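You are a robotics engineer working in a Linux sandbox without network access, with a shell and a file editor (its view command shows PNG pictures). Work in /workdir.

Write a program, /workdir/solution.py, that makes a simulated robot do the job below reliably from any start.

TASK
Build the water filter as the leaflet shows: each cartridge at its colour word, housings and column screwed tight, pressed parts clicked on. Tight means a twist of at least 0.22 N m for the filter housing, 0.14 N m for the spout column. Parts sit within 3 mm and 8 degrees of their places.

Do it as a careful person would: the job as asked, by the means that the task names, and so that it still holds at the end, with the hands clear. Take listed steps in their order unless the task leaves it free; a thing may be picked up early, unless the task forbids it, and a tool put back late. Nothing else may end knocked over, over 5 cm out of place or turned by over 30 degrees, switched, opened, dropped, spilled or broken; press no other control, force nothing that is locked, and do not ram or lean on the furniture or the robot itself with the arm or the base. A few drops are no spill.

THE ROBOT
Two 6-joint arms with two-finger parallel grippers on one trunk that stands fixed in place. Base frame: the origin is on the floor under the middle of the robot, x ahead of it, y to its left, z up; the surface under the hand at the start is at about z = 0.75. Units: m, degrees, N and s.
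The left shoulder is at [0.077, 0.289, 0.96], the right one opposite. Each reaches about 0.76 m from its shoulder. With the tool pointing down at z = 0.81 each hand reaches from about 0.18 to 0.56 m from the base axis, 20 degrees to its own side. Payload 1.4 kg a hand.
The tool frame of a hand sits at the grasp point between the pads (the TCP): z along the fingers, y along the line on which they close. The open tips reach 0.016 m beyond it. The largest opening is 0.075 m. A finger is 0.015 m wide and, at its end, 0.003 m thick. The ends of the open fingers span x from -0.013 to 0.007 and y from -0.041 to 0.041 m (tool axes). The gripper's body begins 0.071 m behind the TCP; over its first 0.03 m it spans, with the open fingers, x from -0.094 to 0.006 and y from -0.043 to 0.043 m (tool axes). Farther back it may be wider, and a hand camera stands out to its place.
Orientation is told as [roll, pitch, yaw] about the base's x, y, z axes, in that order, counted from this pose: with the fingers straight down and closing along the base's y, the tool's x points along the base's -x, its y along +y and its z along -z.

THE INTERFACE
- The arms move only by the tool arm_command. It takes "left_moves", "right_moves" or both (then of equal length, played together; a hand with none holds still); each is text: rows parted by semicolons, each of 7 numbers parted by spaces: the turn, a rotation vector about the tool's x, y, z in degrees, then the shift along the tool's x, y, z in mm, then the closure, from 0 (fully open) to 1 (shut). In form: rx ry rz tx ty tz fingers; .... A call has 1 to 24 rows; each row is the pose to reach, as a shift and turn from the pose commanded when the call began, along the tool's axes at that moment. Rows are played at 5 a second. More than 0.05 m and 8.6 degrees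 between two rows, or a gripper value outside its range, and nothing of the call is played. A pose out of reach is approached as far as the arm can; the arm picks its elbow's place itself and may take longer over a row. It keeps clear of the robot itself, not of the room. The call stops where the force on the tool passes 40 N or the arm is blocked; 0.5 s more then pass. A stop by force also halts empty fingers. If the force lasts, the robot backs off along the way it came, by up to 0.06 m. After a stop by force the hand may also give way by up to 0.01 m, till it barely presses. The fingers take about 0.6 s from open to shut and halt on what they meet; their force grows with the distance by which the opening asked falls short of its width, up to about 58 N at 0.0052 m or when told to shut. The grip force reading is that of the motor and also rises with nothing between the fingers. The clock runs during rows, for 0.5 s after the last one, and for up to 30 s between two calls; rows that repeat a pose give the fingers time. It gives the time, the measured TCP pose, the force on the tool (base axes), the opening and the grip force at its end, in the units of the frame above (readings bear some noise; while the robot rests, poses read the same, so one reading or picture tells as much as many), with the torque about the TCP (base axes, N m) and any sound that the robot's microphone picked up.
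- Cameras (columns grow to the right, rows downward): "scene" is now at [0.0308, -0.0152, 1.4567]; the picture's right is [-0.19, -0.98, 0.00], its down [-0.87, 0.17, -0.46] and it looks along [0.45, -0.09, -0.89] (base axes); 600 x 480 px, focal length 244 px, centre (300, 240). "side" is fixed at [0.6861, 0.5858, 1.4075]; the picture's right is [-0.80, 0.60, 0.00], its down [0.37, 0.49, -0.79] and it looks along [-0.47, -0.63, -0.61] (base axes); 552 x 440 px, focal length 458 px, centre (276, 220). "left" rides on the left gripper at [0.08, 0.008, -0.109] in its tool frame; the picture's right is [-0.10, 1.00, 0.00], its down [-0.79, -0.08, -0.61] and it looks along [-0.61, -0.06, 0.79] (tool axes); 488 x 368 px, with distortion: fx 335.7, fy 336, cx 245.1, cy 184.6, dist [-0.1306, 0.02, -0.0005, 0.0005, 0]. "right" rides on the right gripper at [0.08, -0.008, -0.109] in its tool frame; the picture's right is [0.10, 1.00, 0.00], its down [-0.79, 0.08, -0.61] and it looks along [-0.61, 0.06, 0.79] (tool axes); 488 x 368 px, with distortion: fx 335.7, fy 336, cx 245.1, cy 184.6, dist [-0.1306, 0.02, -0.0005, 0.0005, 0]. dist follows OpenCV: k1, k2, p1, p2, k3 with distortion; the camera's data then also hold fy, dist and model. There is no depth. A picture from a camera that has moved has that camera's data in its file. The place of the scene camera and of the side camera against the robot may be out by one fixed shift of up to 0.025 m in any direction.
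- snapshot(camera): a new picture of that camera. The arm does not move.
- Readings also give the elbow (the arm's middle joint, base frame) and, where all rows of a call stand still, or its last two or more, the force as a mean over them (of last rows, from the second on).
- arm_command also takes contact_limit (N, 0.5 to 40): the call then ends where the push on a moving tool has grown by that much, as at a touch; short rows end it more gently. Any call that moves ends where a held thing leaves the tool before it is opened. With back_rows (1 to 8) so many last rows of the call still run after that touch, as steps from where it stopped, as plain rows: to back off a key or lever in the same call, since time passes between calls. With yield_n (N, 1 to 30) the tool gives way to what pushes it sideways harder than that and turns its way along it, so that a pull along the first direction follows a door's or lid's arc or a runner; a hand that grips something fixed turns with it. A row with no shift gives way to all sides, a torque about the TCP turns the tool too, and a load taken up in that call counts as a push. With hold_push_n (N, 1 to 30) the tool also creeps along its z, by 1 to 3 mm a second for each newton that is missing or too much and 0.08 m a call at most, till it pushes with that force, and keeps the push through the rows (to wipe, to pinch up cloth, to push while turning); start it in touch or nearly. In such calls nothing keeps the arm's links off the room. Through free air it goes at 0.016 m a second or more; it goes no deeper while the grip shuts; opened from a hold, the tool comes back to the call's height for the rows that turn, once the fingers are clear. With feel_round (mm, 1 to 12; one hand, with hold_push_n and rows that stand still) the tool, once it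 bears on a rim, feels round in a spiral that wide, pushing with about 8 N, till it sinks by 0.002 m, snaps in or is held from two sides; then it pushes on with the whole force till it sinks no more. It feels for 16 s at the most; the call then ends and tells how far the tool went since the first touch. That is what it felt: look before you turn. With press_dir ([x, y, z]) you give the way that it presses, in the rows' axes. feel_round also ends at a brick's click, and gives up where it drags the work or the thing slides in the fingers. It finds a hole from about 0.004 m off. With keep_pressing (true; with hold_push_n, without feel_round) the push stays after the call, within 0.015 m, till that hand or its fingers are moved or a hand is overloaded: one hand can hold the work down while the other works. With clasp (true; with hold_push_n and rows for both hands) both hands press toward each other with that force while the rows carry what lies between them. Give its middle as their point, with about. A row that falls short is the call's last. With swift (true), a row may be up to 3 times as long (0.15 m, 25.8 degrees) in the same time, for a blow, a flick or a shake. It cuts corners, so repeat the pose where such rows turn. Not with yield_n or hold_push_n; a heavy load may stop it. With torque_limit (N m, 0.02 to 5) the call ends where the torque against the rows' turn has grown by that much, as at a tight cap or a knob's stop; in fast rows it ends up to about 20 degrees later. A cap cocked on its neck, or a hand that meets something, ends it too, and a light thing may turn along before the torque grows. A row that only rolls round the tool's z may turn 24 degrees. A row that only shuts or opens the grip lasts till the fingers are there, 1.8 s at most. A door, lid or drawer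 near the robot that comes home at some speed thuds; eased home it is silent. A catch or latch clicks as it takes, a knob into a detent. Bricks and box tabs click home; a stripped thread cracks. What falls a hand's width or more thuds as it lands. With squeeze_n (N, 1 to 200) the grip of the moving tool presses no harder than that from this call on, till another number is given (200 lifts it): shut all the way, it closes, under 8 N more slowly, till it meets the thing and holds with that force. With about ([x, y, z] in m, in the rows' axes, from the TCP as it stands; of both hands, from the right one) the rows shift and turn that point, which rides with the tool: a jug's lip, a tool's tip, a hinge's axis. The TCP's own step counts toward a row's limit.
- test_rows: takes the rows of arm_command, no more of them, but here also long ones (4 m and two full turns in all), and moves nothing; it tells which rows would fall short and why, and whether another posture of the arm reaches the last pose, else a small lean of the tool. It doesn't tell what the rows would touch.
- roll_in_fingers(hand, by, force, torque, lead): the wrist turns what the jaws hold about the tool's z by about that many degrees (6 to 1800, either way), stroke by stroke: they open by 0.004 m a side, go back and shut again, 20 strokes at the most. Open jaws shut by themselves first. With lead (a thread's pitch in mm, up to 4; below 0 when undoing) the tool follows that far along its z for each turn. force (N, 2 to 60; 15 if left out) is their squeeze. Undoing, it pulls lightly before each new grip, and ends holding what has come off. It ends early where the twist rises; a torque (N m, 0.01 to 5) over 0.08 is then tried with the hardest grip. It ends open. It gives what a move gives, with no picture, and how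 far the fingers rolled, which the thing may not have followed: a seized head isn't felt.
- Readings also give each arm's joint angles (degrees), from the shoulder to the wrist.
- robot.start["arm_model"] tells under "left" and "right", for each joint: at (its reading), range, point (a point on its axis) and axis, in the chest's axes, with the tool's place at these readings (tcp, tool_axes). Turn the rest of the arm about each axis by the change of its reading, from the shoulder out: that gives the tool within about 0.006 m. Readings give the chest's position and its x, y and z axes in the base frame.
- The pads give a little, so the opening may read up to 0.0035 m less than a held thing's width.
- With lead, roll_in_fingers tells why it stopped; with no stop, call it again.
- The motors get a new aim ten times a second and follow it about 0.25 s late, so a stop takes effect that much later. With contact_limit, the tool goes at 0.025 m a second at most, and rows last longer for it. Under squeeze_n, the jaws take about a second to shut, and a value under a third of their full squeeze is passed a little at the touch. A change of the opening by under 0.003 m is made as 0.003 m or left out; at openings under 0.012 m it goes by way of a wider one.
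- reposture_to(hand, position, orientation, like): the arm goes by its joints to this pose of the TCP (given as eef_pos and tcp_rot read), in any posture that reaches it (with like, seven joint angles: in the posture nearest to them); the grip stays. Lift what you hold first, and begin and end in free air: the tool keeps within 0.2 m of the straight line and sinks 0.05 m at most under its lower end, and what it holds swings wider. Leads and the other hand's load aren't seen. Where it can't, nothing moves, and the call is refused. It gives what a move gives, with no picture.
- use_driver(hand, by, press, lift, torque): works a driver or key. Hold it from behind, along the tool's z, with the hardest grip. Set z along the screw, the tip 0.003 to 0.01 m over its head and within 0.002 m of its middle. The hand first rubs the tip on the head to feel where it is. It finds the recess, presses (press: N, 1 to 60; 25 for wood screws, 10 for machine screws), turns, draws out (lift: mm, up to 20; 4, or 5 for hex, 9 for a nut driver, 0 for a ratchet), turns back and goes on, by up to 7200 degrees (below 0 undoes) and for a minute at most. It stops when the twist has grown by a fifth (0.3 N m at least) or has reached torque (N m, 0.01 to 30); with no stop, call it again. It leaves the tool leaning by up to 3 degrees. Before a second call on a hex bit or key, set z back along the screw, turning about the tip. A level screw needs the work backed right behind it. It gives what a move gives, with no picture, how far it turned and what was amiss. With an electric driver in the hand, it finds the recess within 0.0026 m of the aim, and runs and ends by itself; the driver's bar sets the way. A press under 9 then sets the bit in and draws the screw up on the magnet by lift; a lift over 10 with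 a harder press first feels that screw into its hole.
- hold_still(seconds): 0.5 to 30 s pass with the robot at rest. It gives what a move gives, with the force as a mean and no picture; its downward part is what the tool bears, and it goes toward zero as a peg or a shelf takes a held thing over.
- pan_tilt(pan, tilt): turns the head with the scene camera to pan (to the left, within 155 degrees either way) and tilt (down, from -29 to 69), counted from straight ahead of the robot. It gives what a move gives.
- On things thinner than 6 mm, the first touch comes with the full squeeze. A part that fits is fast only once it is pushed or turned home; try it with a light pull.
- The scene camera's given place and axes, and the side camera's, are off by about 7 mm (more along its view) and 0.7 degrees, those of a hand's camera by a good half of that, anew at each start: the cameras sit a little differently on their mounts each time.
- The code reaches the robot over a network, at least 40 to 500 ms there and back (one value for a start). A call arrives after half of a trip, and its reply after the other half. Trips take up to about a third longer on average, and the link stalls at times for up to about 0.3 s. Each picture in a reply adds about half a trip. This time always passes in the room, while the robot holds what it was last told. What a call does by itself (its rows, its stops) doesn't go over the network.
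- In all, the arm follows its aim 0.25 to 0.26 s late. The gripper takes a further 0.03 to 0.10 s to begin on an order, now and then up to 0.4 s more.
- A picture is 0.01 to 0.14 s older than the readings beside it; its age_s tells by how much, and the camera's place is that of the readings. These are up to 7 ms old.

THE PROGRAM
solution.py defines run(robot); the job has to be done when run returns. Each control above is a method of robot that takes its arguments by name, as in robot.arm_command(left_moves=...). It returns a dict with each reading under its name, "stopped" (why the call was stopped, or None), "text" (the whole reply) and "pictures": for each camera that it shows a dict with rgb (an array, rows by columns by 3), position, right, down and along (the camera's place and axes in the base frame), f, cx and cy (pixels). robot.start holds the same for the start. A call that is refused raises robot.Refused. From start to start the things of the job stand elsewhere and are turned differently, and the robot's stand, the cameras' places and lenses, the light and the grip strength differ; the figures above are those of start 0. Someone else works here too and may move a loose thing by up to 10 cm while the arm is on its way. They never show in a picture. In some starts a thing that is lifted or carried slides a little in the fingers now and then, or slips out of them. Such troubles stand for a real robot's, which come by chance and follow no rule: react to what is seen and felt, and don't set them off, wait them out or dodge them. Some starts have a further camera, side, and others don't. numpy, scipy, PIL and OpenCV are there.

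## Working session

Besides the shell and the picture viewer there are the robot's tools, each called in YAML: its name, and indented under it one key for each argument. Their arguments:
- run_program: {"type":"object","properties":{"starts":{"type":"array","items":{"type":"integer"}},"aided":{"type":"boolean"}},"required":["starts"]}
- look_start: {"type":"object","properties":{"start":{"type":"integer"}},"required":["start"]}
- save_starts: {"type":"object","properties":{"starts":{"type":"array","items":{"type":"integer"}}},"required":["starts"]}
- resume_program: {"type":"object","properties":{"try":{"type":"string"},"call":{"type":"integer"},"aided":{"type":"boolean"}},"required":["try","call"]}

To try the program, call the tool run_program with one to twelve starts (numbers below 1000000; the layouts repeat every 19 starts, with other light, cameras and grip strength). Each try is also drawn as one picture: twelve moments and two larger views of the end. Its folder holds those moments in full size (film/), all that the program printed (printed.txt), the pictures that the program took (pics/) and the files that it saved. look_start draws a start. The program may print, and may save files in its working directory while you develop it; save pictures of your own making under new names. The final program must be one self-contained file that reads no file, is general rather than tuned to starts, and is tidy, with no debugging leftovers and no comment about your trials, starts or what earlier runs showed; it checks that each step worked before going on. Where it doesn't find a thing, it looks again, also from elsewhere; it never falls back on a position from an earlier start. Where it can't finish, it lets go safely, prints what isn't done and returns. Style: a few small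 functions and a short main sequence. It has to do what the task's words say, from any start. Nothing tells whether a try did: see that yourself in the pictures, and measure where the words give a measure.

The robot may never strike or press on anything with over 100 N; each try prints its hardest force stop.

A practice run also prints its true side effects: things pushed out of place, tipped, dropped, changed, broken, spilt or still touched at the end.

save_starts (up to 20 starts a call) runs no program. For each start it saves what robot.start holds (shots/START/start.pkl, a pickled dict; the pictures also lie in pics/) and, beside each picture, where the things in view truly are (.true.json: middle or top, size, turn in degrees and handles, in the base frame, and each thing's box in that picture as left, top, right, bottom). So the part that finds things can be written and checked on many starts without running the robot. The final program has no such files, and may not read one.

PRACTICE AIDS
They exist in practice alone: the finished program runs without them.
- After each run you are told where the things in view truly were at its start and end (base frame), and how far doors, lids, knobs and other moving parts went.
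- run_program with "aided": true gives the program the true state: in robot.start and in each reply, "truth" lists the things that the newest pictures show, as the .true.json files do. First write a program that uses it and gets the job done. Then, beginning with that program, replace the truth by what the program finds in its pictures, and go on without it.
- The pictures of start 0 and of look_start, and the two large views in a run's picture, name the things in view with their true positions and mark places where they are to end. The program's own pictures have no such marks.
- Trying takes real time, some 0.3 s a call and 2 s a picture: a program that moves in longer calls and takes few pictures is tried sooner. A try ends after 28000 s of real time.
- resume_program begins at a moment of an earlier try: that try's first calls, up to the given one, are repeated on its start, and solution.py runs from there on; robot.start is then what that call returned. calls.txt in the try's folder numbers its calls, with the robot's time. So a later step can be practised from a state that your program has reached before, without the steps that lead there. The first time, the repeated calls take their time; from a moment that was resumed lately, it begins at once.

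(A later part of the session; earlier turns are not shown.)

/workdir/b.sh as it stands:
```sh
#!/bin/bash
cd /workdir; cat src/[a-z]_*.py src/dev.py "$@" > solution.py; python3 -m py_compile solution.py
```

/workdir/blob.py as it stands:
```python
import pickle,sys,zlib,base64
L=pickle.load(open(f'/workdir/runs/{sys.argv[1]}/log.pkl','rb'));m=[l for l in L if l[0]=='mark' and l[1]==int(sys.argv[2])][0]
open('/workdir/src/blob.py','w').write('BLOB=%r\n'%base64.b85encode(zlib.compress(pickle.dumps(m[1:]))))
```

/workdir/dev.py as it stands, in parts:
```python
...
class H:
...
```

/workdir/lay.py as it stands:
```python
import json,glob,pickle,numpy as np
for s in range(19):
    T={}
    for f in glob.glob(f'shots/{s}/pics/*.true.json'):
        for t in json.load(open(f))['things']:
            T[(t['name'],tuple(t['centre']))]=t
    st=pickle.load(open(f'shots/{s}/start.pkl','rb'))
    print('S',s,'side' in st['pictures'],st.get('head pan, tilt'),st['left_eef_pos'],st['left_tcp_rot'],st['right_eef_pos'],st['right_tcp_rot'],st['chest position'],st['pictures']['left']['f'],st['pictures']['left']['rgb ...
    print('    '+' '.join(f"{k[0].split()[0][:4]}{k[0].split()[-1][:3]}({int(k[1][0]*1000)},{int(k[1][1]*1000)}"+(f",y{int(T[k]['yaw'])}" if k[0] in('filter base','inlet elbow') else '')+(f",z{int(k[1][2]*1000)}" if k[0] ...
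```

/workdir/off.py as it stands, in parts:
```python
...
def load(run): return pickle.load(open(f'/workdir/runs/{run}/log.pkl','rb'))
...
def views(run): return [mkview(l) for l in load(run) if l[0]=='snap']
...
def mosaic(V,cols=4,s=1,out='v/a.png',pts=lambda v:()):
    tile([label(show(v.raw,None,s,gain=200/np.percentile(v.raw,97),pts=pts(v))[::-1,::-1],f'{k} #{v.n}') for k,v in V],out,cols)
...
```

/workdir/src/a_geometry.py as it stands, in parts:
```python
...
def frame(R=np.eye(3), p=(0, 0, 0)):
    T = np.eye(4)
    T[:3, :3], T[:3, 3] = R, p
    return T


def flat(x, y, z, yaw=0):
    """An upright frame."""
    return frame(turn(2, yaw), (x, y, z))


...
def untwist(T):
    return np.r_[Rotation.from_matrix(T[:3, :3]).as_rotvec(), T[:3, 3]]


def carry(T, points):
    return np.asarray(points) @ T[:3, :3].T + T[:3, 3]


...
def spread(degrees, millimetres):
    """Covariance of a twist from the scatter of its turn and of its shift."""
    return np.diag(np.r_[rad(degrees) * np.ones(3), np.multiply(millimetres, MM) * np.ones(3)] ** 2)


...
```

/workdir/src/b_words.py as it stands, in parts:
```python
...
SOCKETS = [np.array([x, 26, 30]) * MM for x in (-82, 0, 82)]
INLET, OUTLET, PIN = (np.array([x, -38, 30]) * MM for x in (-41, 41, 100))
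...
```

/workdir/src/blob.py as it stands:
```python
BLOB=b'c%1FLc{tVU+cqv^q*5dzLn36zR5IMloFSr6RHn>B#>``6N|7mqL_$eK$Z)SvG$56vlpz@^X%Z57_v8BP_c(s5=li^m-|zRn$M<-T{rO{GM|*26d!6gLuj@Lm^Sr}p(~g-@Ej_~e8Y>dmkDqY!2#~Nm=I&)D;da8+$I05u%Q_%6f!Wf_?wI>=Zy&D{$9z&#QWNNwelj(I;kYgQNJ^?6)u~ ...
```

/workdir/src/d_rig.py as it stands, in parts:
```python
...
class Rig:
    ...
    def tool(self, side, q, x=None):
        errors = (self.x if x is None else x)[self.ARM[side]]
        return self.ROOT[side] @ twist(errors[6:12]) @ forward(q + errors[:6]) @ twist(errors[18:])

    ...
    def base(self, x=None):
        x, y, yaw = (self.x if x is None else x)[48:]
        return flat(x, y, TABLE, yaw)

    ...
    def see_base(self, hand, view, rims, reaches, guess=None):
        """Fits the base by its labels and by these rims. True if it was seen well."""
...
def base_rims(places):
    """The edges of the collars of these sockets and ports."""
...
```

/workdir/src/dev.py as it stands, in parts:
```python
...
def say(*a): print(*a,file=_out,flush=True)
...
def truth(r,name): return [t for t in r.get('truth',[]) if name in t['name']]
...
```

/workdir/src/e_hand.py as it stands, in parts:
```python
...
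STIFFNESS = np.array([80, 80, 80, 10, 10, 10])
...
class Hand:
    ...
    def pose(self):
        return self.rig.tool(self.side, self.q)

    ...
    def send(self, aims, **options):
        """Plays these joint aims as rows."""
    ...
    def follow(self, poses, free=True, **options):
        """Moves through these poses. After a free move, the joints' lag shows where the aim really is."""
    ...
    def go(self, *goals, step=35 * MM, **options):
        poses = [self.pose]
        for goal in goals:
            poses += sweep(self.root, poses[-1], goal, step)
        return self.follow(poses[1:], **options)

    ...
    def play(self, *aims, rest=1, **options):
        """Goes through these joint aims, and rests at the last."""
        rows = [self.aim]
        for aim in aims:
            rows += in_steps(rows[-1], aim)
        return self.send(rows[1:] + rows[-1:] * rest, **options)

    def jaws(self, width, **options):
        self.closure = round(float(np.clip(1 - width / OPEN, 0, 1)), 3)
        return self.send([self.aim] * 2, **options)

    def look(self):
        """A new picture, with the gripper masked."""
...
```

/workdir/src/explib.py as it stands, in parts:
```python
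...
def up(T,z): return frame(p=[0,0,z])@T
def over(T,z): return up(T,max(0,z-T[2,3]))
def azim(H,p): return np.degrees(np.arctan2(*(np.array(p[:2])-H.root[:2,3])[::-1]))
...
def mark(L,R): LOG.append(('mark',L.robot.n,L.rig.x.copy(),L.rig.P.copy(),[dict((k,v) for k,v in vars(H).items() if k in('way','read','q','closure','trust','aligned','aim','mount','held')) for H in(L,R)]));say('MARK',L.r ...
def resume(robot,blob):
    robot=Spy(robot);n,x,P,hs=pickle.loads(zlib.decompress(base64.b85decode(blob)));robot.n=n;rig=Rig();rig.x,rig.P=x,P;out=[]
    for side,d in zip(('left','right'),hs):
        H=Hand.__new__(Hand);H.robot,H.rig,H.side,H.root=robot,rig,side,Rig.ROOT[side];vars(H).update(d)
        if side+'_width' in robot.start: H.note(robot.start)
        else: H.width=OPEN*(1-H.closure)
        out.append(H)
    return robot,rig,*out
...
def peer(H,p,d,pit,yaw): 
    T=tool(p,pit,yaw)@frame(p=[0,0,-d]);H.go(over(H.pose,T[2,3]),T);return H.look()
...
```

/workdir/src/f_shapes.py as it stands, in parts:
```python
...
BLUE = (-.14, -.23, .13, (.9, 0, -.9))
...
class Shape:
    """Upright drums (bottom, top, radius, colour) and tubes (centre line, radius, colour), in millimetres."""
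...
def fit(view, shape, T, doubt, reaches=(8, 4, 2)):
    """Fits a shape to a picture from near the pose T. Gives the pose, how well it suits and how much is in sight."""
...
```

View /workdir/start0/pics/000_scene.png

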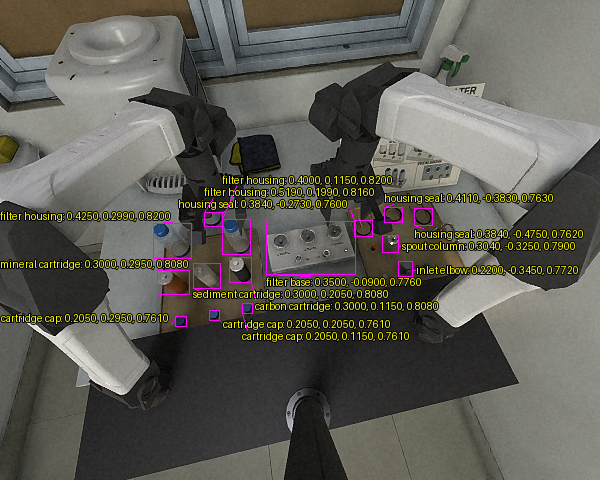

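View /workdir/start0/pics/000_side.png

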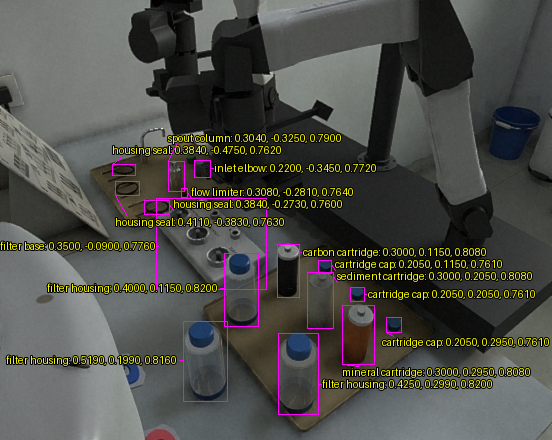

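```bash
cd /workdir; ls -la v pics | head -60; python3 lay.py | grep -v '^S' | cut -c1-420
```

```text
pics:
total 8
drwxr-xr-x 2 agent agent 4096 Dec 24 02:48 .
drwxr-xr-x 9 agent agent 4096 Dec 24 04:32 ..

v:
total 5200
drwxr-xr-x 2 agent agent    4096 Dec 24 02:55 .
drwxr-xr-x 9 agent agent    4096 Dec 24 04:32 ..
-rw-r--r-- 1 agent agent 2027959 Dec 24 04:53 a.png
-rw-r--r-- 1 agent agent 3282998 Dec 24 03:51 b.png
    carbcar(300,115) cartcap(205,115) cartcap(205,205) cartcap(205,295) filtbas(350,-90,y-90,z776) filthou(400,115) filthou(425,299) filthou(519,199) flowlim(308,-281) houssea(384,-475,t12) houssea(384,-273,t8) houssea(411,-383) inleelb(220,-345,y-91) minecar(300,295) sedicar(300,205) spoucol(304,-325)
    carbcar(493,63) cartcap(392,239) cartcap(395,149) cartcap(398,59) filtbas(550,-140,y-90,z776) filthou(590,157) filthou(593,67) filthou(609,269) flowlim(486,-336) houssea(586,-528) houssea(590,-348) houssea(664,-197) inleelb(397,-399,y-91) inlestr(391,-334) minecar(486,243) sedicar(490,153)
    carbcar(450,65) cartcap(355,65) cartcap(355,155) cartcap(355,245) filtbas(500,-140,y-90,z776) filthou(527,238) filthou(550,65) filthou(658,180) flowlim(450,-335) houssea(545,-550,t10) houssea(555,-435) houssea(555,-345) inleelb(363,-400,y-90) inlestr(355,-335) minecar(450,245) sedicar(450,155)
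    carbcar(410,126) cartcap(315,133) cartcap(322,223) cartcap(328,313) filtbas(450,-90,y-90,z776) filthou(510,119) filthou(516,209) filthou(523,299) flowlim(400,-285) houssea(505,-385) houssea(505,-295) houssea(518,-474) inleelb(313,-350,y-90) inlestr(305,-285) minecar(423,306) sedicar(400,254)
    carbcar(400,165) cartcap(305,165) cartcap(305,255) cartcap(305,345) filtbas(450,-40,y-90,z776) filthou(500,165) filthou(500,255) filthou(623,341) flowlim(400,-235) houssea(505,-425) houssea(505,-335) houssea(505,-245) inleelb(313,-300,y-90) inlestr(305,-235) minecar(400,345) sedicar(390,289)
    carbcar(296,213) cartcap(201,218) cartcap(205,308) cartcap(210,398) filtbas(387,-32,y3,z776) filthou(395,208) filthou(400,298) filthou(428,479) flowlim(300,-185) houssea(378,-204,t8) houssea(405,-375) houssea(405,-285) inleelb(213,-250,y-90) minecar(305,393) sedicar(300,303) spoucol(269,-251)
    carbcar(400,15) cartcap(305,15) cartcap(305,105) cartcap(305,195) filtbas(450,-190,y-90,z776) filthou(489,184) filthou(500,15) filthou(617,101) flowlim(384,-384) houssea(463,-371,t8) houssea(489,-596) houssea(489,-484) inleelb(297,-450,y-90) inlestr(289,-385) minecar(400,195) sedicar(400,105)
    carbcar(484,74) cartcap(389,83) cartcap(398,172) cartcap(406,262) filtbas(552,-147,y-89,z776) filthou(583,64) filthou(592,222) filthou(712,237) flowlim(500,-335) houssea(605,-435) houssea(623,-350,t12) houssea(645,-523,t2) inleelb(413,-400,y-90) inlestr(405,-335) minecar(501,253) sedicar(492,163)
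    carbcar(450,115) cartcap(355,115) cartcap(355,205) cartcap(355,295) filtbas(511,-94,y-87,z776) filthou(529,266) filthou(550,115) filthou(675,263) flowlim(450,-285) houssea(555,-385) houssea(572,-488,t8) houssea(589,-303,t1) inleelb(363,-350,y-90) inlestr(355,-285) minecar(450,295) sedicar(417,236)
    carbcar(450,215) cartcap(355,215) cartcap(355,305) cartcap(355,395) filtbas(500,10,y-90,z776) filthou(550,215) filthou(550,305) filthou(703,366) flowlim(450,-185) houssea(509,-184,t8) houssea(555,-285) houssea(583,-379,t1) inleelb(363,-250,y-90) inlestr(355,-185) minecar(450,395) sedicar(442,338)
    carbcar(368,80) cartcap(274,89) cartcap(283,179) cartcap(292,268) filtbas(450,-140,y-90,z776) filthou(468,70) filthou(477,159) filthou(605,211) flowlim(398,-337) houssea(513,-413,t8) houssea(541,-323,t2) houssea(542,-528,t1) inleelb(314,-405,y-87) inlestr(303,-341) minecar(387,259) sedicar(378,169)
    carbcar(266,162) cartcap(171,165) cartcap(173,255) cartcap(175,344) filtbas(350,-40,y-90,z776) filthou(366,160) filthou(368,250) filthou(487,331) flowlim(300,-235) houssea(405,-335) houssea(425,-246,t1) houssea(438,-418,t1) inleelb(213,-300,y-90) inlestr(205,-235) minecar(270,342) sedicar(268,252)
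    carbcar(425,160) cartcap(329,250) cartcap(329,340) cartcap(330,160) filtbas(455,-44,y-90,z776) filthou(461,484) filthou(524,251) filthou(525,161) flowlim(400,-235) houssea(461,-219,t11) houssea(480,-428,t12) houssea(521,-334) inleelb(313,-300,y-90) inlestr(305,-235) minecar(424,340) sedicar(424,250)
    carbcar(500,115) cartcap(405,115) cartcap(405,205) cartcap(405,295) filtbas(550,-90,y-90,z776) filthou(600,115) filthou(706,204) filthou(743,346) flowlim(485,-282) houssea(552,-286,t8) houssea(556,-471,t11) houssea(589,-382) inleelb(397,-346,y-90) inlestr(390,-281) minecar(500,295) sedicar(500,205)
    carbcar(450,165) cartcap(355,165) cartcap(355,255) cartcap(355,345) filtbas(500,-40,y-90,z776) filthou(544,462) filthou(550,165) filthou(550,255) flowlim(450,-235) houssea(534,-444,t8) houssea(566,-281,t8) houssea(619,-135) inleelb(363,-300,y-90) inlestr(355,-235) minecar(450,345) sedicar(450,255)
    carbcar(353,165) cartcap(251,341) cartcap(254,251) cartcap(258,161) filtbas(400,-40,y-90,z776) filthou(421,355) filthou(449,259) filthou(453,169) flowlim(316,-231) houssea(421,-238) houssea(425,-328) houssea(428,-418) inleelb(231,-299,y-88) inlestr(221,-235) minecar(345,345) sedicar(349,255)
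    carbcar(483,248) cartcap(300,159) cartcap(390,156) cartcap(480,153) filtbas(462,-44,y-88,z776) filthou(307,354) filthou(487,348) filthou(625,292) flowlim(400,-235) houssea(474,-431,t10) houssea(495,-332) houssea(505,-245) inleelb(313,-300,y-90) inlestr(305,-235) minecar(303,254) sedicar(393,251)
    carbcar(400,165) cartcap(305,165) cartcap(305,255) cartcap(305,345) filtbas(450,-40,y-90,z776) filthou(486,316) filthou(500,165) filthou(592,348) flowlim(400,-235) houssea(478,-381,t13) houssea(497,-216,t12) houssea(562,-132) inleelb(313,-300,y-90) inlestr(305,-235) minecar(400,345) sedicar(400,255)
    carbcar(428,62) cartcap(330,240) cartcap(331,150) cartcap(333,60) filtbas(500,-140,y-90,z776) filthou(506,244) filthou(526,153) filthou(528,63) flowlim(427,-335) houssea(512,-529,t13) houssea(565,-355,t1) houssea(611,-219) inleelb(339,-399,y-91) inlestr(332,-334) minecar(425,242) sedicar(426,152)
```

```bash
cd /workdir; cat > t5.py <<'E'
from off import *
V=views('006_start4');print(len(V))
mosaic([(k,v) for k,v in enumerate(V)][12:42:2],4,1)
E
python3 t5.py; cat runs/006_start4/dev.txt | tail -40; cat src/exp2.py src/exp1.py | head -60
```

```text
42
right True 3.3765793 True [ 0.44 -0.04 -1.54]
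unreach
True [-0.51  0.31  0.24] [ 3.64  2.65 -0.02] [ 1.38 -3.52 -1.97]
True [-0.    0.23  0.05] [-0.48  0.77  0.33] [0.33 2.22 0.85]
True [-0.36 -0.09 -0.16] [0.86 0.11 1.1 ] [-1.35  1.5  -2.38]
True [-0.14  0.31 -0.01] [-1.02  1.29 -0.02] [-1.03  2.05  1.53]
left True 3.7384284 True [ 0.45 -0.04 -1.56]
unreach
True [-0.57  0.02  0.28] [ 1.07  0.88 -0.27] [ 0.37  1.87 -1.03]
unreach
True [0.04 0.49 0.41] [0.39 1.03 1.34] [ 1.34  1.23 -1.04]
True [-0.19  0.06 -0.02] [-0.3  -0.3  -0.12] [ 2.34 -2.68  2.56]
def main(robot):
    robot=Spy(robot);rig=Rig();L=Hand(robot,rig,'left');R=Hand(robot,rig,'right')
    home(L);calibrate(rig,R,True);home(R);calibrate(rig,L,False);home(L);mark(L,R)
    for p,S,sq in(((.505,-.245,.761),SOCKETS[2],2),((.505,-.335,.761),SOCKETS[1],5),((.505,-.425,.761),SOCKETS[0],1)):
        pick(R,'seal',p,.002,15,azim(R,p),sq,safe=.9,doubt=spread((5,5,1),(6,6,2)))
        c=carry(rig.base(),S);pit=15 if S is not SOCKETS[0] else 25;yaw=azim(R,c)
        bring(R,S,.017,pit,yaw,safe=.89);R.go(aimat(R,S,.003,pit,yaw),step=.003,contact_limit=4);state(R,S,'down');inhand(R)
        leave(R,.075);tr(R,'seal');mark(L,R)
    home(R)
    p=(.4,.165,.754);S=SOCKETS[1];pick(L,'black cartridge',p,.07,25,azim(L,p),30,opening=.06);yaw=azim(L,carry(rig.base(),S))
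    bring(L,S,.023,25,yaw,safe=.93);L.go(aimat(L,S,-.003,25,yaw),step=.003,contact_limit=5);state(L,S,'down')
    for n in(5,10,20): press(L,n);state(L,S,f'press {n}')
    inhand(L);leave(L,.06,.08);tr(L,'carbon','base');mark(L,R)
def calibrate(rig,H,first):
    sg=1 if H.side=='left' else -1;rims=base_rims(SOCKETS+[INLET,OUTLET])
    H.go(tool([.3,sg*.13-.05,.97],5,-sg*30));v=H.look();sc,B=seek_base(v)
    if first: rig.loosen_base(30,10,B)
    say(H.side,H.aligned,sc,rig.see_base(H,v,rims,(12,5,3,2),B),rig.x[48:]);c=rig.base()[:3,3];az=np.degrees(np.arctan2(*(c-H.root[:3,3])[[1,0]]))
    for pit,dy,z,back in((0,-50,.92,.02),(25,0,.92,.07),(0,60,.92,.02),(40,-30,.9,.06),(15,30,.88,.02)):
        yaw=az+dy*-sg;T=tool(c*[1,1,0]+[-back*np.cos(rad(yaw)),-back*np.sin(rad(yaw)),z],pit,yaw)
        if not H.reaches(T): say('unreach');continue
        H.go(T);pre=inv(H.pose)@rig.base();v=H.look();ok=rig.see_base(H,v,rims,(10,4,2));snapx(rig);e=untwist(pre@inv(inv(H.pose)@rig.base()));say(ok,np.degrees(e[:3]),e[3:]*1000,(H.pose[:3,3]-T[:3,3])*1000)
    H.go(frame(p=[0,0,.1])@H.pose)
def home(H):
    sg=1 if H.side=='left' else -1;H.go(tool([.28,sg*.36,1.0],10,0))
def run(robot):
    robot=Spy(robot);rig=Rig();L=Hand(robot,rig,'left');R=Hand(robot,rig,'right')
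    home(L);calibrate(rig,R,True);home(R);calibrate(rig,L,False);home(L)
    def shots(H,p,views):
        for pit,yaw,z,back in views:
            T=tool([p[0]-back*np.cos(rad(yaw)),p[1]-back*np.sin(rad(yaw)),z],pit,yaw)
            if not H.reaches(T): say('unreach',p,pit,yaw);continue
            up=lambda T:frame(p=[0,0,max(0,(.96 if H is L else .9)-T[2,3])])@T
            H.go(up(H.pose),up(T),T);H.look()
    shots(R,(.4,-.33),[(0,0,.98,.05),(20,0,.98,.1)])
    shots(R,(.305,-.235),[(0,0,.81,0),(30,70,.82,.0)])
    shots(R,(.32,-.3),[(0,0,.83,0),(25,0,.83,.0),(30,70,.83,.02),(30,-70,.83,.02)])
    shots(R,(.305,-.365),[(0,0,.81,0),(35,-70,.82,.01)])
    shots(R,(.4,-.235),[(0,20,.81,0),(40,10,.82,.02)])
    shots(R,(.42,-.3),[(0,0,.87,0),(45,10,.86,.04),(40,60,.87,.04)])
    shots(R,(.4,-.425),[(0,0,.9,0),(45,-20,.88,.06),(30,-75,.89,.03),(20,60,.9,.03)])
    shots(R,(.505,-.245),[(20,0,.81,0),(35,0,.83,.01)])
    R.go(frame(p=[0,0,.15])@R.pose);home(R)
    shots(L,(.4,.25),[(0,0,1.,.05),(25,0,1.,.08)])
    shots(L,(.305,.165),[(0,-20,.81,0),(35,-60,.82,.01)])
    shots(L,(.4,.165),[(0,-20,.9,0),(50,-20,.86,.07)])
    shots(L,(.4,.345),[(0,20,.9,0),(50,-10,.88,.08)])
    shots(L,(.5,.165),[(20,-10,.93,.01),(45,-40,.92,.06)])
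    shots(L,(.623,.341),[(50,0,.91,.05),(60,0,.93,.1)])
    L.go(frame(p=[0,0,.06])@L.pose);home(L);LOG.append(('rig',rig.x,rig.P));save()
```

View /workdir/v/a.png

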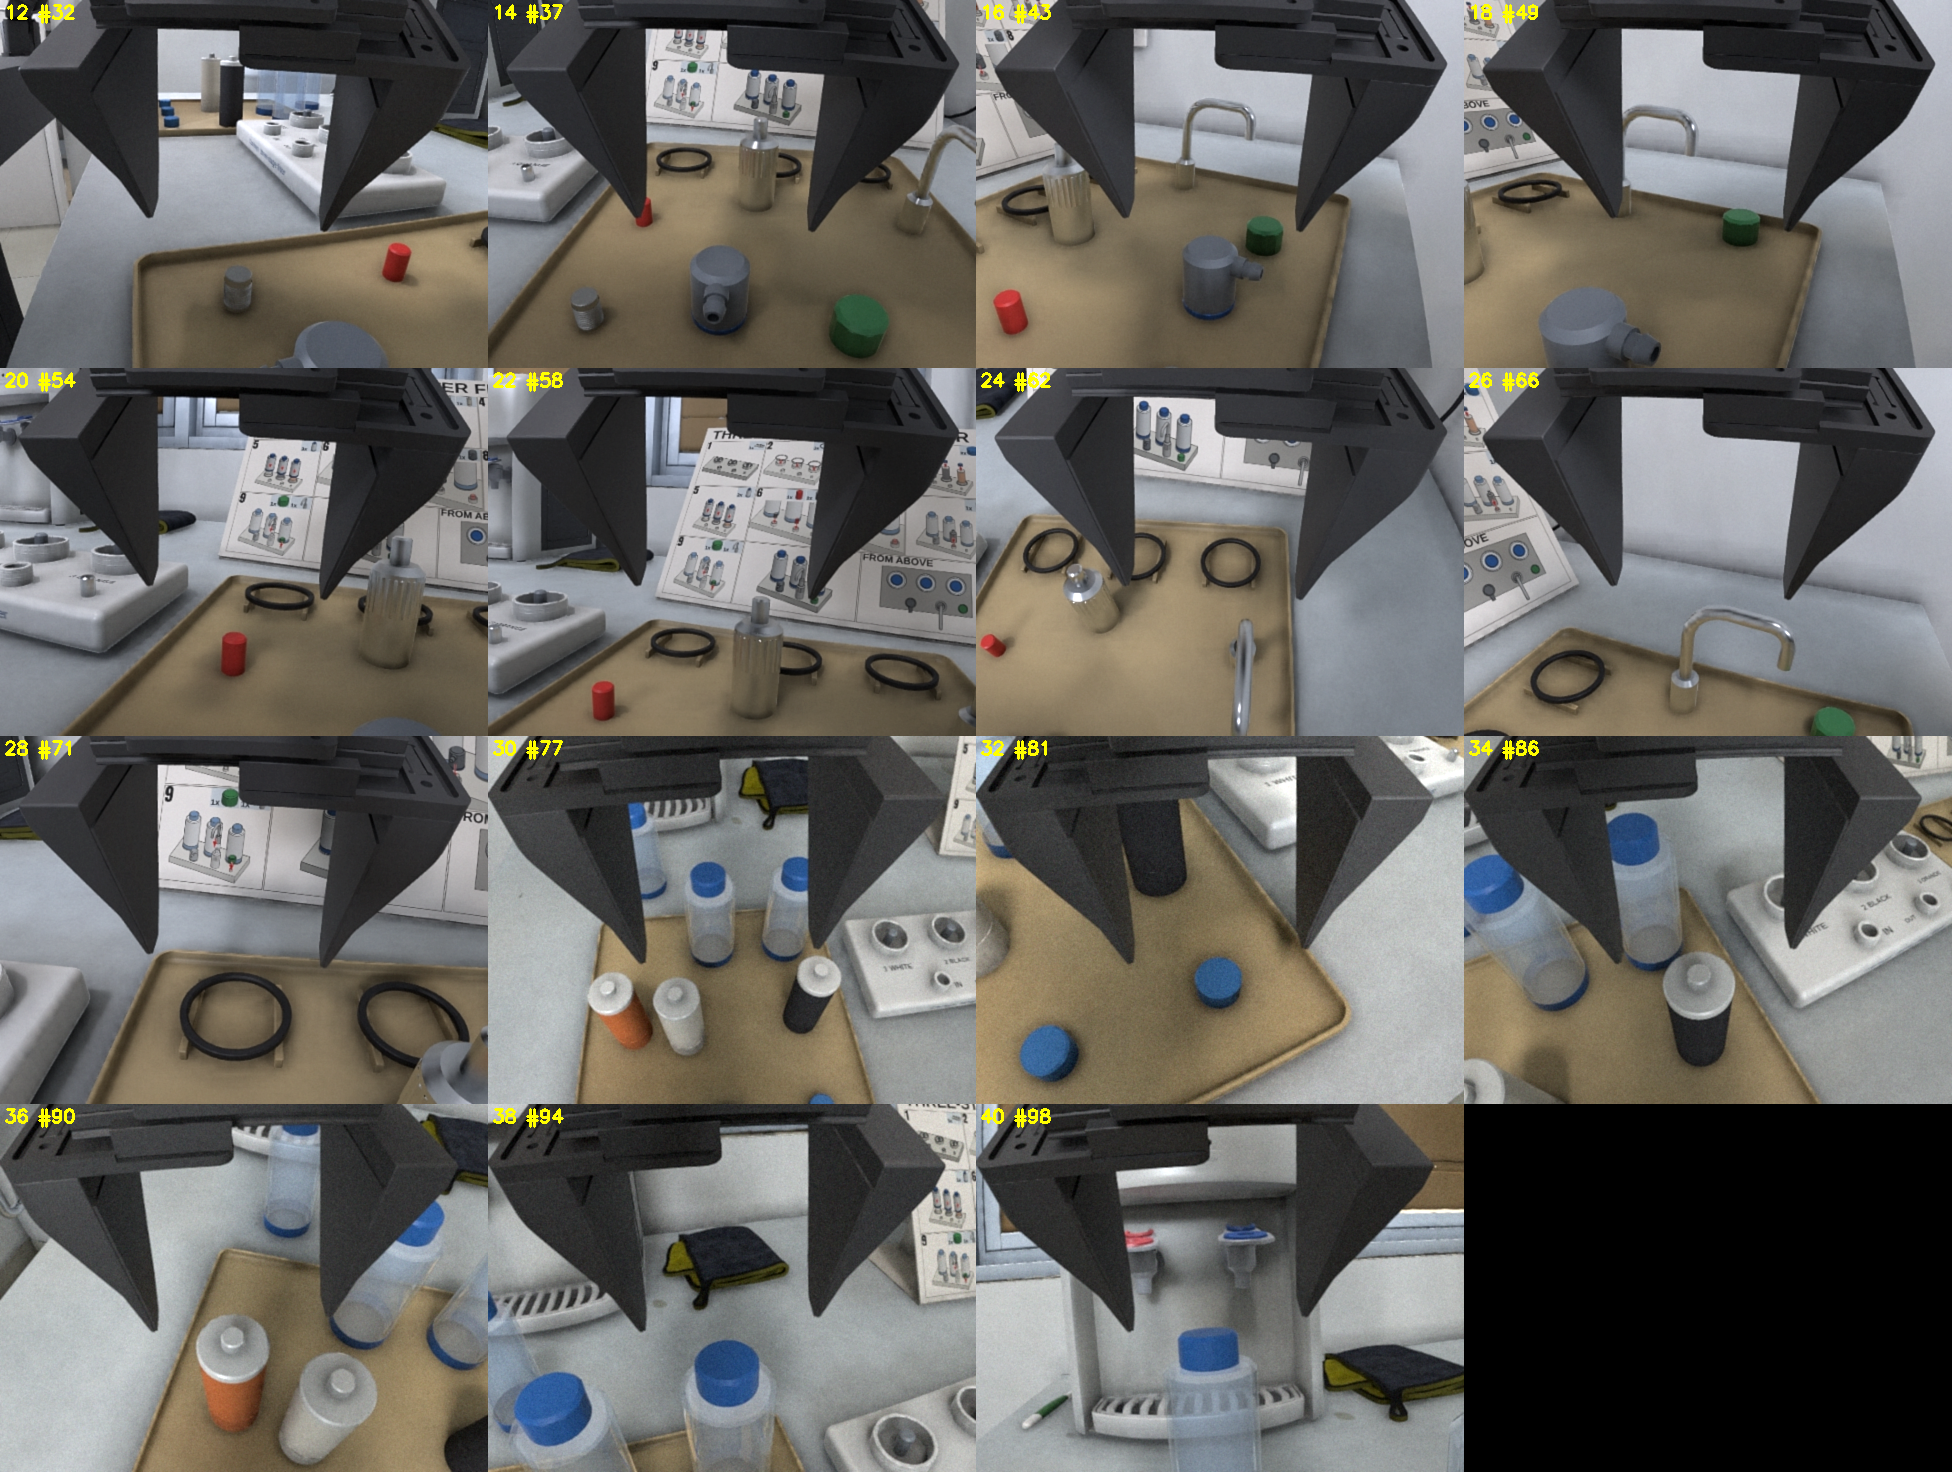

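```bash
cd /workdir; python3 - <<'E'
import pickle,glob,re,collections
C=collections.Counter()
for f in sorted(glob.glob('runs/01[0-4]*/log.pkl')):
    for l in pickle.load(open(f,'rb')):
        if l[0]=='call':
            for x in l[4]['text'].split('\n'):
                if not x.startswith(('left_','right_','chest','time_s','head')): C[re.sub(r'[-0-9.]+','#',x)[:150]]+=1
for k,v in C.most_common(30): print(v,k)
E
cat src/exp9.py; tail -30 runs/014_start4/dev.txt | cut -c1-250; ls runs/014_start4
```

```text
151 left joints allow a turn about the tool's z of: [#, #]
66 right joints allow a turn about the tool's z of: [#, #]
5 fingers rolled: #
5 strokes: #
def main(robot):
    robot,rig,L,R=resume(robot,BLOB);H=R;P=base_rims([INLET,OUTLET]);S=SOCKETS[1];c=carry(rig.base(),S);yaw=azim(H,c)
    H.closure=0;v=peer(H,c-[.04,0,0],.2,10,yaw);say(rig.see_base(H,v,P,(8,4,2)),rig.x[48:]*1000);c=carry(rig.base(),S)
    T=tool(c+[0,0,.014+.133-.001],0,yaw+30);say(H.reaches(T),H.reaches(up(T,.02)));H.go(up(T,.025));v=H.look();C,q,s=fit(v,SHAPES['housing'],flat(*c+[0,0,.014]),spread(.5,(2,2,2)));LOG[-1][3]['fit']=(SHAPES['housing'],C);say(q,(C[:3,3]-c)*1000)
    H.jaws(.048);H.go(T,step=.006);say((H.pose[:3,3]-T[:3,3])*1000);mark(L,R)
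    for k in range(5):
        r=robot.roll_in_fingers(hand='right',by=360,force=20,lead=3,torque=.3);H.note(r);say((H.pose[:3,3]-T[:3,3])*1000,lean(H.pose),H.width,r['right_ft_force'],r['right_ft_torque']);tr(H,'filter housing','base')
True [  389.75   -36.2  -1737.2 ]
False False
0.22979543323981433 [ 1.85 -0.93 11.33]
[ 8.49  4.62 -1.34]
MARK 330
   #331 593s roll_in_fingers {'hand': 'right', 'by': 360, 'force': 20, 'lead': 3, 'torque': 0.3}  {'fingers rolled': 157.0, 'strokes': 5}
[ -0.34   0.24 -20.29] [ 0.5 -0.1] 0.0749 [0.9, -0.1, 0.4] [0.03, -0.01, 0.02]
  truth [('filter housing', [0.623, 0.341, 0.816], 94.0, 0, [0.75, 0.883]), ('filter housing', [0.5, 0.255, 0.82], -90.0, 0, [0.754, 0.887]), ('filter housing', [0.415, -0.043, 0.859], 90.0, 0, [0.792, 0.925])]
  truth [('filter base', [0.392, -0.039, 0.776], -100.0, 0, [0.75, 0.801])]
   #333 657s roll_in_fingers {'hand': 'right', 'by': 360, 'force': 20, 'lead': 3, 'torque': 0.3}  {'fingers rolled': 170.0, 'strokes': 3}
[ -1.1    1.01 -39.49] [1.1 0.2] 0.0747 [0.2, 0.4, 1.2] [-0.02, 0.01, 0.03]
  truth [('filter housing', [0.623, 0.341, 0.816], 94.0, 0, [0.75, 0.883]), ('filter housing', [0.5, 0.255, 0.82], -90.0, 0, [0.754, 0.887]), ('filter housing', [0.415, -0.043, 0.857], -78.0, 0, [0.791, 0.924])]
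  truth [('filter base', [0.392, -0.039, 0.776], -100.0, 0, [0.75, 0.801])]
   #335 724s roll_in_fingers {'hand': 'right', 'by': 360, 'force': 20, 'lead': 3, 'torque': 0.3}  {'fingers rolled': 121.0, 'strokes': 3}
[  0.05  -1.11 -52.29] [ 0.9 -0.5] 0.075 [1.8, 1.3, 0.0] [-0.02, 0.04, -0.01]
  truth [('filter housing', [0.623, 0.341, 0.816], 94.0, 0, [0.75, 0.883]), ('filter housing', [0.5, 0.255, 0.82], -90.0, 0, [0.754, 0.887]), ('filter housing', [0.415, -0.043, 0.856], 163.0, 0, [0.79, 0.923])]
  truth [('filter base', [0.392, -0.039, 0.776], -100.0, 0, [0.75, 0.801])]
   #337 790s roll_in_fingers {'hand': 'right', 'by': 360, 'force': 20, 'lead': 3, 'torque': 0.3}  {'fingers rolled': 50.0, 'strokes': 3}
[ -0.24   0.33 -45.51] [ 1.9 -0.3] 0.0749 [-1.4, 0.0, -0.2] [-0.01, 0.0, 0.03]
  truth [('filter housing', [0.623, 0.341, 0.816], 94.0, 0, [0.75, 0.883]), ('filter housing', [0.5, 0.255, 0.82], -90.0, 0, [0.754, 0.887]), ('filter housing', [0.415, -0.043, 0.856], 114.0, 0, [0.789, 0.922])]
  truth [('filter base', [0.392, -0.039, 0.776], -100.0, 0, [0.75, 0.801])]
   #339 860s roll_in_fingers {'hand': 'right', 'by': 360, 'force': 20, 'lead': 3, 'torque': 0.3}  {'fingers rolled': 141.0, 'strokes': 4}
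[  0.1   -0.03 -37.68] [ 2.7 -0.6] 0.075 [0.7, 0.3, -0.2] [0.03, 0.06, 0.05]
  truth [('filter housing', [0.623, 0.341, 0.816], 94.0, 0, [0.75, 0.883]), ('filter housing', [0.5, 0.255, 0.82], -90.0, 0, [0.754, 0.887]), ('filter housing', [0.415, -0.043, 0.855], -24.0, 0, [0.788, 0.921])]
  truth [('filter base', [0.392, -0.039, 0.776], -100.0, 0, [0.75, 0.801])]
calls.txt
dev.txt
film
film.png
log.pkl
pics
printed.txt
solution.py
```

```bash
cd /workdir; python3 blob.py 013_start4 324; cat > src/exp11.py <<'E'
def torque(H,c):
    J=np.array([untwist(H.rig.tool(H.side,H.q+d*1e-6)@inv(H.pose))/1e-6 for d in np.eye(6)]);J[:,3:]+=np.cross(J[:,:3],c)
    return np.linalg.solve(J,STIFFNESS*(H.aim-H.q))
def main(robot):
    robot,rig,L,R=resume(robot,BLOB);H=R;P=base_rims([INLET,OUTLET]);S=SOCKETS[1];c=carry(rig.base(),S);yaw=azim(H,c)
    H.closure=0;v=peer(H,c-[.04,0,0],.2,10,yaw);say(rig.see_base(H,v,P,(8,4,2)),rig.x[48:]*1000);c=carry(rig.base(),S)
    pit=15;foot=.014;half=75;KN=Shape([(115,132.5,17,BLUE)])
    def at(y,foot): return tool(c+[0,0,foot+.126],pit,yaw+y)@frame(p=[0,0,-.006])
    H.go(over(H.pose,.99),up(at(half,foot),.03));H.jaws(.046)
    def knob():
        v=H.look();C,q,s=fit(v,KN,flat(*c+[0,0,foot]),spread(.05,(1,1,3)));say('knob q %.2f'%q,(C[:3,3]-c)*1000,[(t['yaw'],t['tilt'],t['foot_top_z']) for t in truth({'truth':robot.truth},'filter housing') if t['centre'][1]<.1],[(t['centre'],t['yaw'],t['tilt']) for t in truth({'truth':robot.truth},'base')]);return C[2,3]-c[2]
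    knob()
    for k,sq in enumerate([12]*10+[18,25,35]):
        H.closure=1-46/75
        H.go(at(half,foot));foot=.5*foot+.5*knob();H.go(at(half,foot));H.jaws(0,squeeze_n=sq);H.send([H.aim]*3);say(k,'w',H.width,(H.pose[:3,3]-at(half,foot)[:3,3])*1000)
        for a in(half,half/3,-half/3):
            ys=np.linspace(a,a-half*2/3,9)[1:];r=H.follow([at(y,foot-(half-y)/360*.0034) for y in ys],free=False)
            say('   t',r['time_s'],r['right_ft_force'],r['right_ft_torque'],'own',torque(H,c+[0,0,.135]),(H.pose[:3,3]-at(ys[-1],foot)[:3,3])*1000)
        foot-=.0007;H.play(H.q);H.jaws(.046);H.send([H.aim]*2)
        if k==5: mark(L,R)
    H.go(at(half,foot));knob()
E
./b.sh src/blob.py src/explib.py src/exp11.py
```

```text
(no output)
```

resume_program:
  try: "013_start4"
  call: 324
  aided: true

```text
start 4: the program ran to its end; ended at 825 s after 163 calls; force stops 0; side effects: filter bowl2 is still touched; picture: runs/016_start4/film.png
truly, at the start (base frame, m): filter base middle [0.45, -0.04, 0.776], turned -90.0 degrees; housing seal middle [0.505, -0.245, 0.763], turned -90.0 degrees; sediment cartridge middle [0.39, 0.289, 0.808], turned -13.0 degrees; cartridge cap middle [0.305, 0.345, 0.761], turned -90.0 degrees; housing seal middle [0.505, -0.335, 0.763], turned -90.0 degrees; carbon cartridge middle [0.4, 0.165, 0.808], turned -90.0 degrees; cartridge cap middle [0.305, 0.255, 0.761], turned -90.0 degrees; housing seal middle [0.505, -0.425, 0.763], turned -90.0 degrees; mineral cartridge middle [0.4, 0.345, 0.808], turned -90.0 degrees; cartridge cap middle [0.305, 0.165, 0.761], turned -90.0 degrees; inlet strainer middle [0.305, -0.235, 0.764], turned -90.0 degrees; flow limiter middle [0.4, -0.235, 0.764], turned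 -90.0 degrees; filter housing middle [0.623, 0.341, 0.816], turned 94.0 degrees; filter housing middle [0.5, 0.255, 0.82], turned -90.0 degrees; filter housing middle [0.5, 0.165, 0.82], turned -90.0 degrees; inlet elbow middle [0.313, -0.3, 0.772], turned -90.0 degrees
truly, at the end (base frame, m): filter base middle [0.393, -0.039, 0.776], turned -100.0 degrees; housing seal middle [0.429, 0.038, 0.782], turned -74.0 degrees; sediment cartridge middle [0.39, 0.289, 0.808], turned -13.0 degrees; cartridge cap middle [0.305, 0.345, 0.761], turned -90.0 degrees; housing seal middle [0.415, -0.043, 0.782], turned -68.0 degrees; carbon cartridge middle [0.415, -0.042, 0.834], turned -113.0 degrees; cartridge cap middle [0.305, 0.255, 0.761], turned -90.0 degrees; housing seal middle [0.4, -0.123, 0.782], turned -65.0 degrees; mineral cartridge middle [0.4, 0.345, 0.808], turned -90.0 degrees; cartridge cap middle [0.414, -0.042, 0.887], turned -106.0 degrees; inlet strainer middle [0.305, -0.234, 0.764], turned -90.0 degrees; flow limiter middle [0.4, -0.233, 0.764], turned -90.0 degrees; filter housing middle [0.623, 0.341, 0.816], turned 94.0 degrees; filter housing middle [0.5, 0.255, 0.82], turned -90.0 degrees; filter housing middle [0.415, -0.043, 0.851], turned -130.0 degrees; inlet elbow middle [0.313, -0.299, 0.772], turned -90.0 degrees
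```

```bash
cd /workdir; grep -v 'squeeze_n' runs/016_start4/dev.txt | cut -c1-200 | sed 's/  */ /g'
```

```text
True [ 389.87 -36.26 -1737.76]
knob q 0.53 [ 1.58 0.61 10.26] [(-117.0, 0, [0.794, 0.927])] [([0.392, -0.039, 0.776], -100.0, 0)]
knob q 0.40 [ 1.17 1.14 11.74] [(-117.0, 0, [0.794, 0.927])] [([0.392, -0.039, 0.776], -100.0, 0)]
0 w 0.0333 [0.45 0.35 0.28]
 t 530.8 [2.3, 0.1, -0.6] [-0.1, -0.01, 0.02] own [ 0.42 -0.97 -0.15 -4.05 -1.51 -0.39] [0.76 0.44 0. ]
 t 533.3 [-2.3, -1.8, 0.0] [-0.01, -0.09, 0.07] own [-2.42 2.83 -0.29 10.17 9.41 4.18] [ 1.13 0.17 -0.99]
 t 535.7 [-2.2, -2.5, -0.1] [0.03, -0.06, 0.07] own [-3.63 4.32 -0.69 15.8 14.31 7.11] [ 0.5 0.05 -1.7 ]
knob q 0.46 [1.51 0.69 9.19] [(99.0, 0, [0.792, 0.925])] [([0.392, -0.039, 0.776], -100.0, 0)]
1 w 0.0333 [0.89 0.09 1.55]
 t 553.8 [2.5, 1.4, 2.3] [0.09, 0.16, 0.01] own [-0.22 -0.5 -0.2 -2.39 0.88 0.35] [2.04 0.01 1.09]
 t 556.2 [-0.9, -1.3, 1.3] [-0.08, -0.03, 0.03] own [-2.65 2.84 -0.29 10.16 10.41 3.92] [ 2.52 -0.55 0.41]
 t 558.7 [-2.1, -0.9, 0.2] [-0.09, 0.09, 0.05] own [-3.75 4.16 -0.62 15.19 14.98 6.44] [ 1.8 -1.58 -0.09]
knob q 0.50 [1.54 0.62 8.14] [(-45.0, 0, [0.791, 0.924])] [([0.392, -0.039, 0.776], -100.0, 0)]
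2 w 0.0333 [ 1.21 -1.39 1.91]
 t 576.8 [0.9, 0.5, 0.1] [0.06, 0.08, 0.05] own [ 0.14 -0.66 -0.14 -2.81 -0.31 -0.3 ] [ 0.54 -0.51 1.23]
 t 579.2 [-2.4, -0.7, -0.7] [0.13, -0.05, 0.05] own [-3.61 4.32 -0.35 15.85 14.23 6.24] [ 1.01 -1.19 0.35]
 t 581.7 [0.5, 0.5, 1.7] [-0.08, 0.16, 0.07] own [-2.44 2.78 -0.5 10.28 9.86 3.63] [ 0.58 -0.08 0.11]
knob q 0.55 [1.62 0.88 6.63] [(176.0, 0, [0.79, 0.923])] [([0.392, -0.039, 0.776], -100.0, 0)]
3 w 0.0333 [0.39 0.36 1.35]
 t 599.7 [2.4, 1.8, 2.6] [0.0, 0.06, 0.02] own [ 0.56 -1.39 -0.26 -5.78 -1.93 -1.5 ] [2.21 0.67 1.78]
 t 602.2 [-0.9, -1.5, 0.4] [0.14, -0.05, 0.07] own [-0.77 0.79 -0.2 2.7 3.38 -0.2 ] [2.39 0.43 1.1 ]
 t 604.7 [-1.0, -0.5, 1.0] [-0.15, 0.14, 0.06] own [-3.13 3.71 -0.69 13.43 13.01 5.12] [ 2.07 -2. 0.56]
knob q 0.48 [1.31 0.72 5.67] [(33.0, 0, [0.789, 0.922])] [([0.392, -0.039, 0.776], -100.0, 0)]
4 w 0.0331 [0.58 0.75 1.49]
 t 622.7 [1.8, 1.7, 0.5] [0.08, 0.14, 0.05] own [ 0.73 -1.43 -0.24 -6.03 -2.66 -1.62] [2.39 1.36 1.75]
 t 625.2 [-0.8, -1.5, 0.3] [0.01, -0.05, 0.03] own [-1.72 1.91 -0.31 6.63 7.17 1.92] [ 3.57 -0.4 0.99]
 t 627.7 [0.2, 0.4, 3.0] [-0.15, 0.17, 0.04] own [-2.35 2.83 -0.49 10.26 9.98 3.51] [ 2.37 -1.82 0.32]
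knob q 0.56 [1.47 0.62 4.28] [(-99.0, 0, [0.788, 0.921])] [([0.392, -0.039, 0.776], -100.0, 0)]
5 w 0.033 [0.74 0.01 2.34]
 t 645.7 [1.8, 1.9, 1.1] [-0.03, -0.04, 0.06] own [-0.45 0.01 -0.18 -0.46 1.94 0.75] [ 1.79 -0.58 2. ]
 t 648.1 [-0.2, -1.0, 0.8] [-0.2, 0.03, 0.06] own [-3.27 3.93 -0.37 14.37 13.28 5.23] [ 2.36 -1.44 1.14]
 t 650.6 [-1.1, -0.4, 0.9] [-0.12, 0.13, 0.0] own [-2.92 3.41 -0.59 12.65 12.14 4.48] [ 1.25 -1.45 0.61]
MARK 400
knob q 0.55 [1.16 0.78 3.12] [(137.0, 0, [0.787, 0.92])] [([0.392, -0.039, 0.776], -100.0, 0)]
6 w 0.0334 [ 0.95 -0.9 1.78]
 t 669.3 [2.0, 1.1, 1.9] [0.06, 0.11, 0.08] own [ 0.49 -1.23 -0.25 -5.12 -1.57 -1.41] [1.48 0. 2.02]
 t 671.7 [-2.0, -1.3, -0.4] [0.06, -0.03, 0.07] own [-1.6 1.71 -0.28 6.23 6.75 1.41] [ 1.95 -0.55 1.04]
 t 674.2 [-1.4, -0.3, 1.2] [-0.12, 0.12, 0.0] own [-3.56 4.14 -0.71 15.4 14.85 5.83] [ 1.53 -2.08 0.56]
knob q 0.50 [1.42 0.58 2.3 ] [(19.0, 0, [0.786, 0.919])] [([0.392, -0.039, 0.776], -100.0, 0)]
7 w 0.0334 [ 1.46 -1.89 2.48]
 t 692.0 [2.9, 0.2, 1.5] [0.0, 0.11, 0.0] own [ 1.05 -1.88 -0.28 -7.5 -3.45 -2.74] [ 0.48 -1.02 2.07]
 t 694.5 [-1.1, -0.5, 2.1] [-0.02, -0.04, 0.05] own [-2.48 2.84 -0.35 10.69 10.3 3.18] [ 0.74 -1.28 1.27]
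 t 697.0 [-1.1, -0.6, 0.8] [0.11, -0.05, 0.13] own [-1.73 1.77 -0.58 6.34 7.71 1.57] [ 1.71 -2.27 0.78]
knob q 0.52 [0.93 0.55 1.11] [(-123.0, 0, [0.784, 0.917])] [([0.392, -0.039, 0.776], -100.0, 0)]
8 w 0.0331 [ 0.94 -1.53 2.25]
 t 715.2 [1.8, 0.4, 0.6] [-0.08, 0.03, 0.21] own [ 1.25 -2.47 -0.62 -9.6 -3.25 -3.95] [-0.82 -4.7 2.32]
 t 717.7 [-1.6, 0.1, 3.1] [0.06, -0.06, 0.24] own [-1.49 1.17 -0.55 5.01 6.85 -0.02] [-3.08 -3.03 1.93]
 t 720.1 [-0.2, -0.1, 3.4] [0.03, -0.04, 0.26] own [-2.87 3.19 -0.83 12.09 11.98 3.66] [-0.71 -0.57 1.95]
knob q 0.55 [1.28 0.31 0.73] [(-126.0, 0, [0.784, 0.917])] [([0.392, -0.039, 0.776], -100.0, 0)]
9 w 0.0331 [-0.08 1.67 2.51]
 t 738.6 [1.4, 0.3, 2.6] [-0.07, 0.07, 0.31] own [ 1.39 -2.32 -0.6 -9.09 -3.42 -4.21] [-0.32 -6.1 3.13]
 t 741.6 [-2.2, -1.2, 3.4] [0.18, 0.03, 0.18] own [-1.8 1.8 -0.48 8.58 8.29 0.22] [-9.54 -4.86 2.54]
 t 744.1 [-3.8, 0.9, 1.7] [-0.02, -0.02, 0.25] own [-1.35 1.3 -0.55 6.66 4.56 0.08] [-9.54 5.81 1.91]
knob q 0.38 [0.78 0.95 2.35] [(-127.0, 0, [0.784, 0.917])] [([0.392, -0.039, 0.776], -100.0, 0)]
10 w 0.033 [ 2.43 -5.63 2.41]
 t 762.1 [1.9, -3.7, 2.7] [0.0, 0.15, 0.25] own [-0.08 -0.95 -0.55 -3.78 0.38 -0.94] [0.04 2.12 2.8 ]
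 t 764.6 [-0.3, -5.3, 2.5] [0.14, 0.04, 0.32] own [-1.63 1.61 -0.67 4.78 6.61 1.26] [7.54 3.67 3.12]
 #457 768s arm_command {} stopped in row 9 (right hand): the held thing left the tool; the commanded pose is now the measured one {'stopped in row 9 (right hand)': 'the held thing left the tool; the
 t 767.7 [1.1, 0.8, 0.1] [-0.05, -0.01, 0.0] own [ 0.03 0.02 -0. 0.13 -0.18 0. ] [ 18.16 -14.41 3.98]
knob q 0.51 [1.2 0.67 1.23] [(-127.0, 0, [0.784, 0.917])] [([0.392, -0.039, 0.776], -100.0, 0)]
11 w 0.0328 [-0.97 3.8 2.99]
 t 786.0 [2.9, 0.5, 3.1] [-0.09, 0.13, 0.41] own [ 1.59 -2.32 -0.7 -9.01 -4.01 -4.53] [-1.22 -6.01 3.35]
 t 788.5 [-1.5, -2.5, 1.5] [0.22, 0.02, 0.56] own [-2.25 2.55 -0.77 10.13 10. 1.85] [-3.71 -2.92 2.63]
 t 791.0 [-0.3, 2.0, 3.6] [-0.28, 0.16, 0.45] own [-3. 3.8 -1.2 14.33 12.73 4.29] [-2.44 0.18 2.44]
knob q 0.46 [0.77 0.92 0.98] [(-129.0, 0, [0.784, 0.917])] [([0.393, -0.039, 0.776], -100.0, 0)]
12 w 0.033 [ 1.64 -6.07 2.54]
 t 808.9 [3.0, -3.5, 3.0] [-0.09, -0.03, 0.54] own [-0.05 -0.97 -0.76 -2.95 2.34 -2.05] [-5.91 -8.53 3.08]
 t 811.3 [-0.7, -2.0, 5.6] [-0.09, -0.04, 0.53] own [-1.78 1.22 -0.79 6.65 7.91 -0.47] [-11.5 -3.18 2.66]
 t 813.8 [-0.1, 0.1, 3.8] [-0.22, 0.08, 0.62] own [-3.1 2.88 -1.16 12.5 11.53 3.33] [-10.61 5.92 2.07]
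knob q 0.18 [0.62 0.27 0.14] [(-130.0, 0, [0.784, 0.917])] [([0.393, -0.039, 0.776], -100.0, 0)]
```

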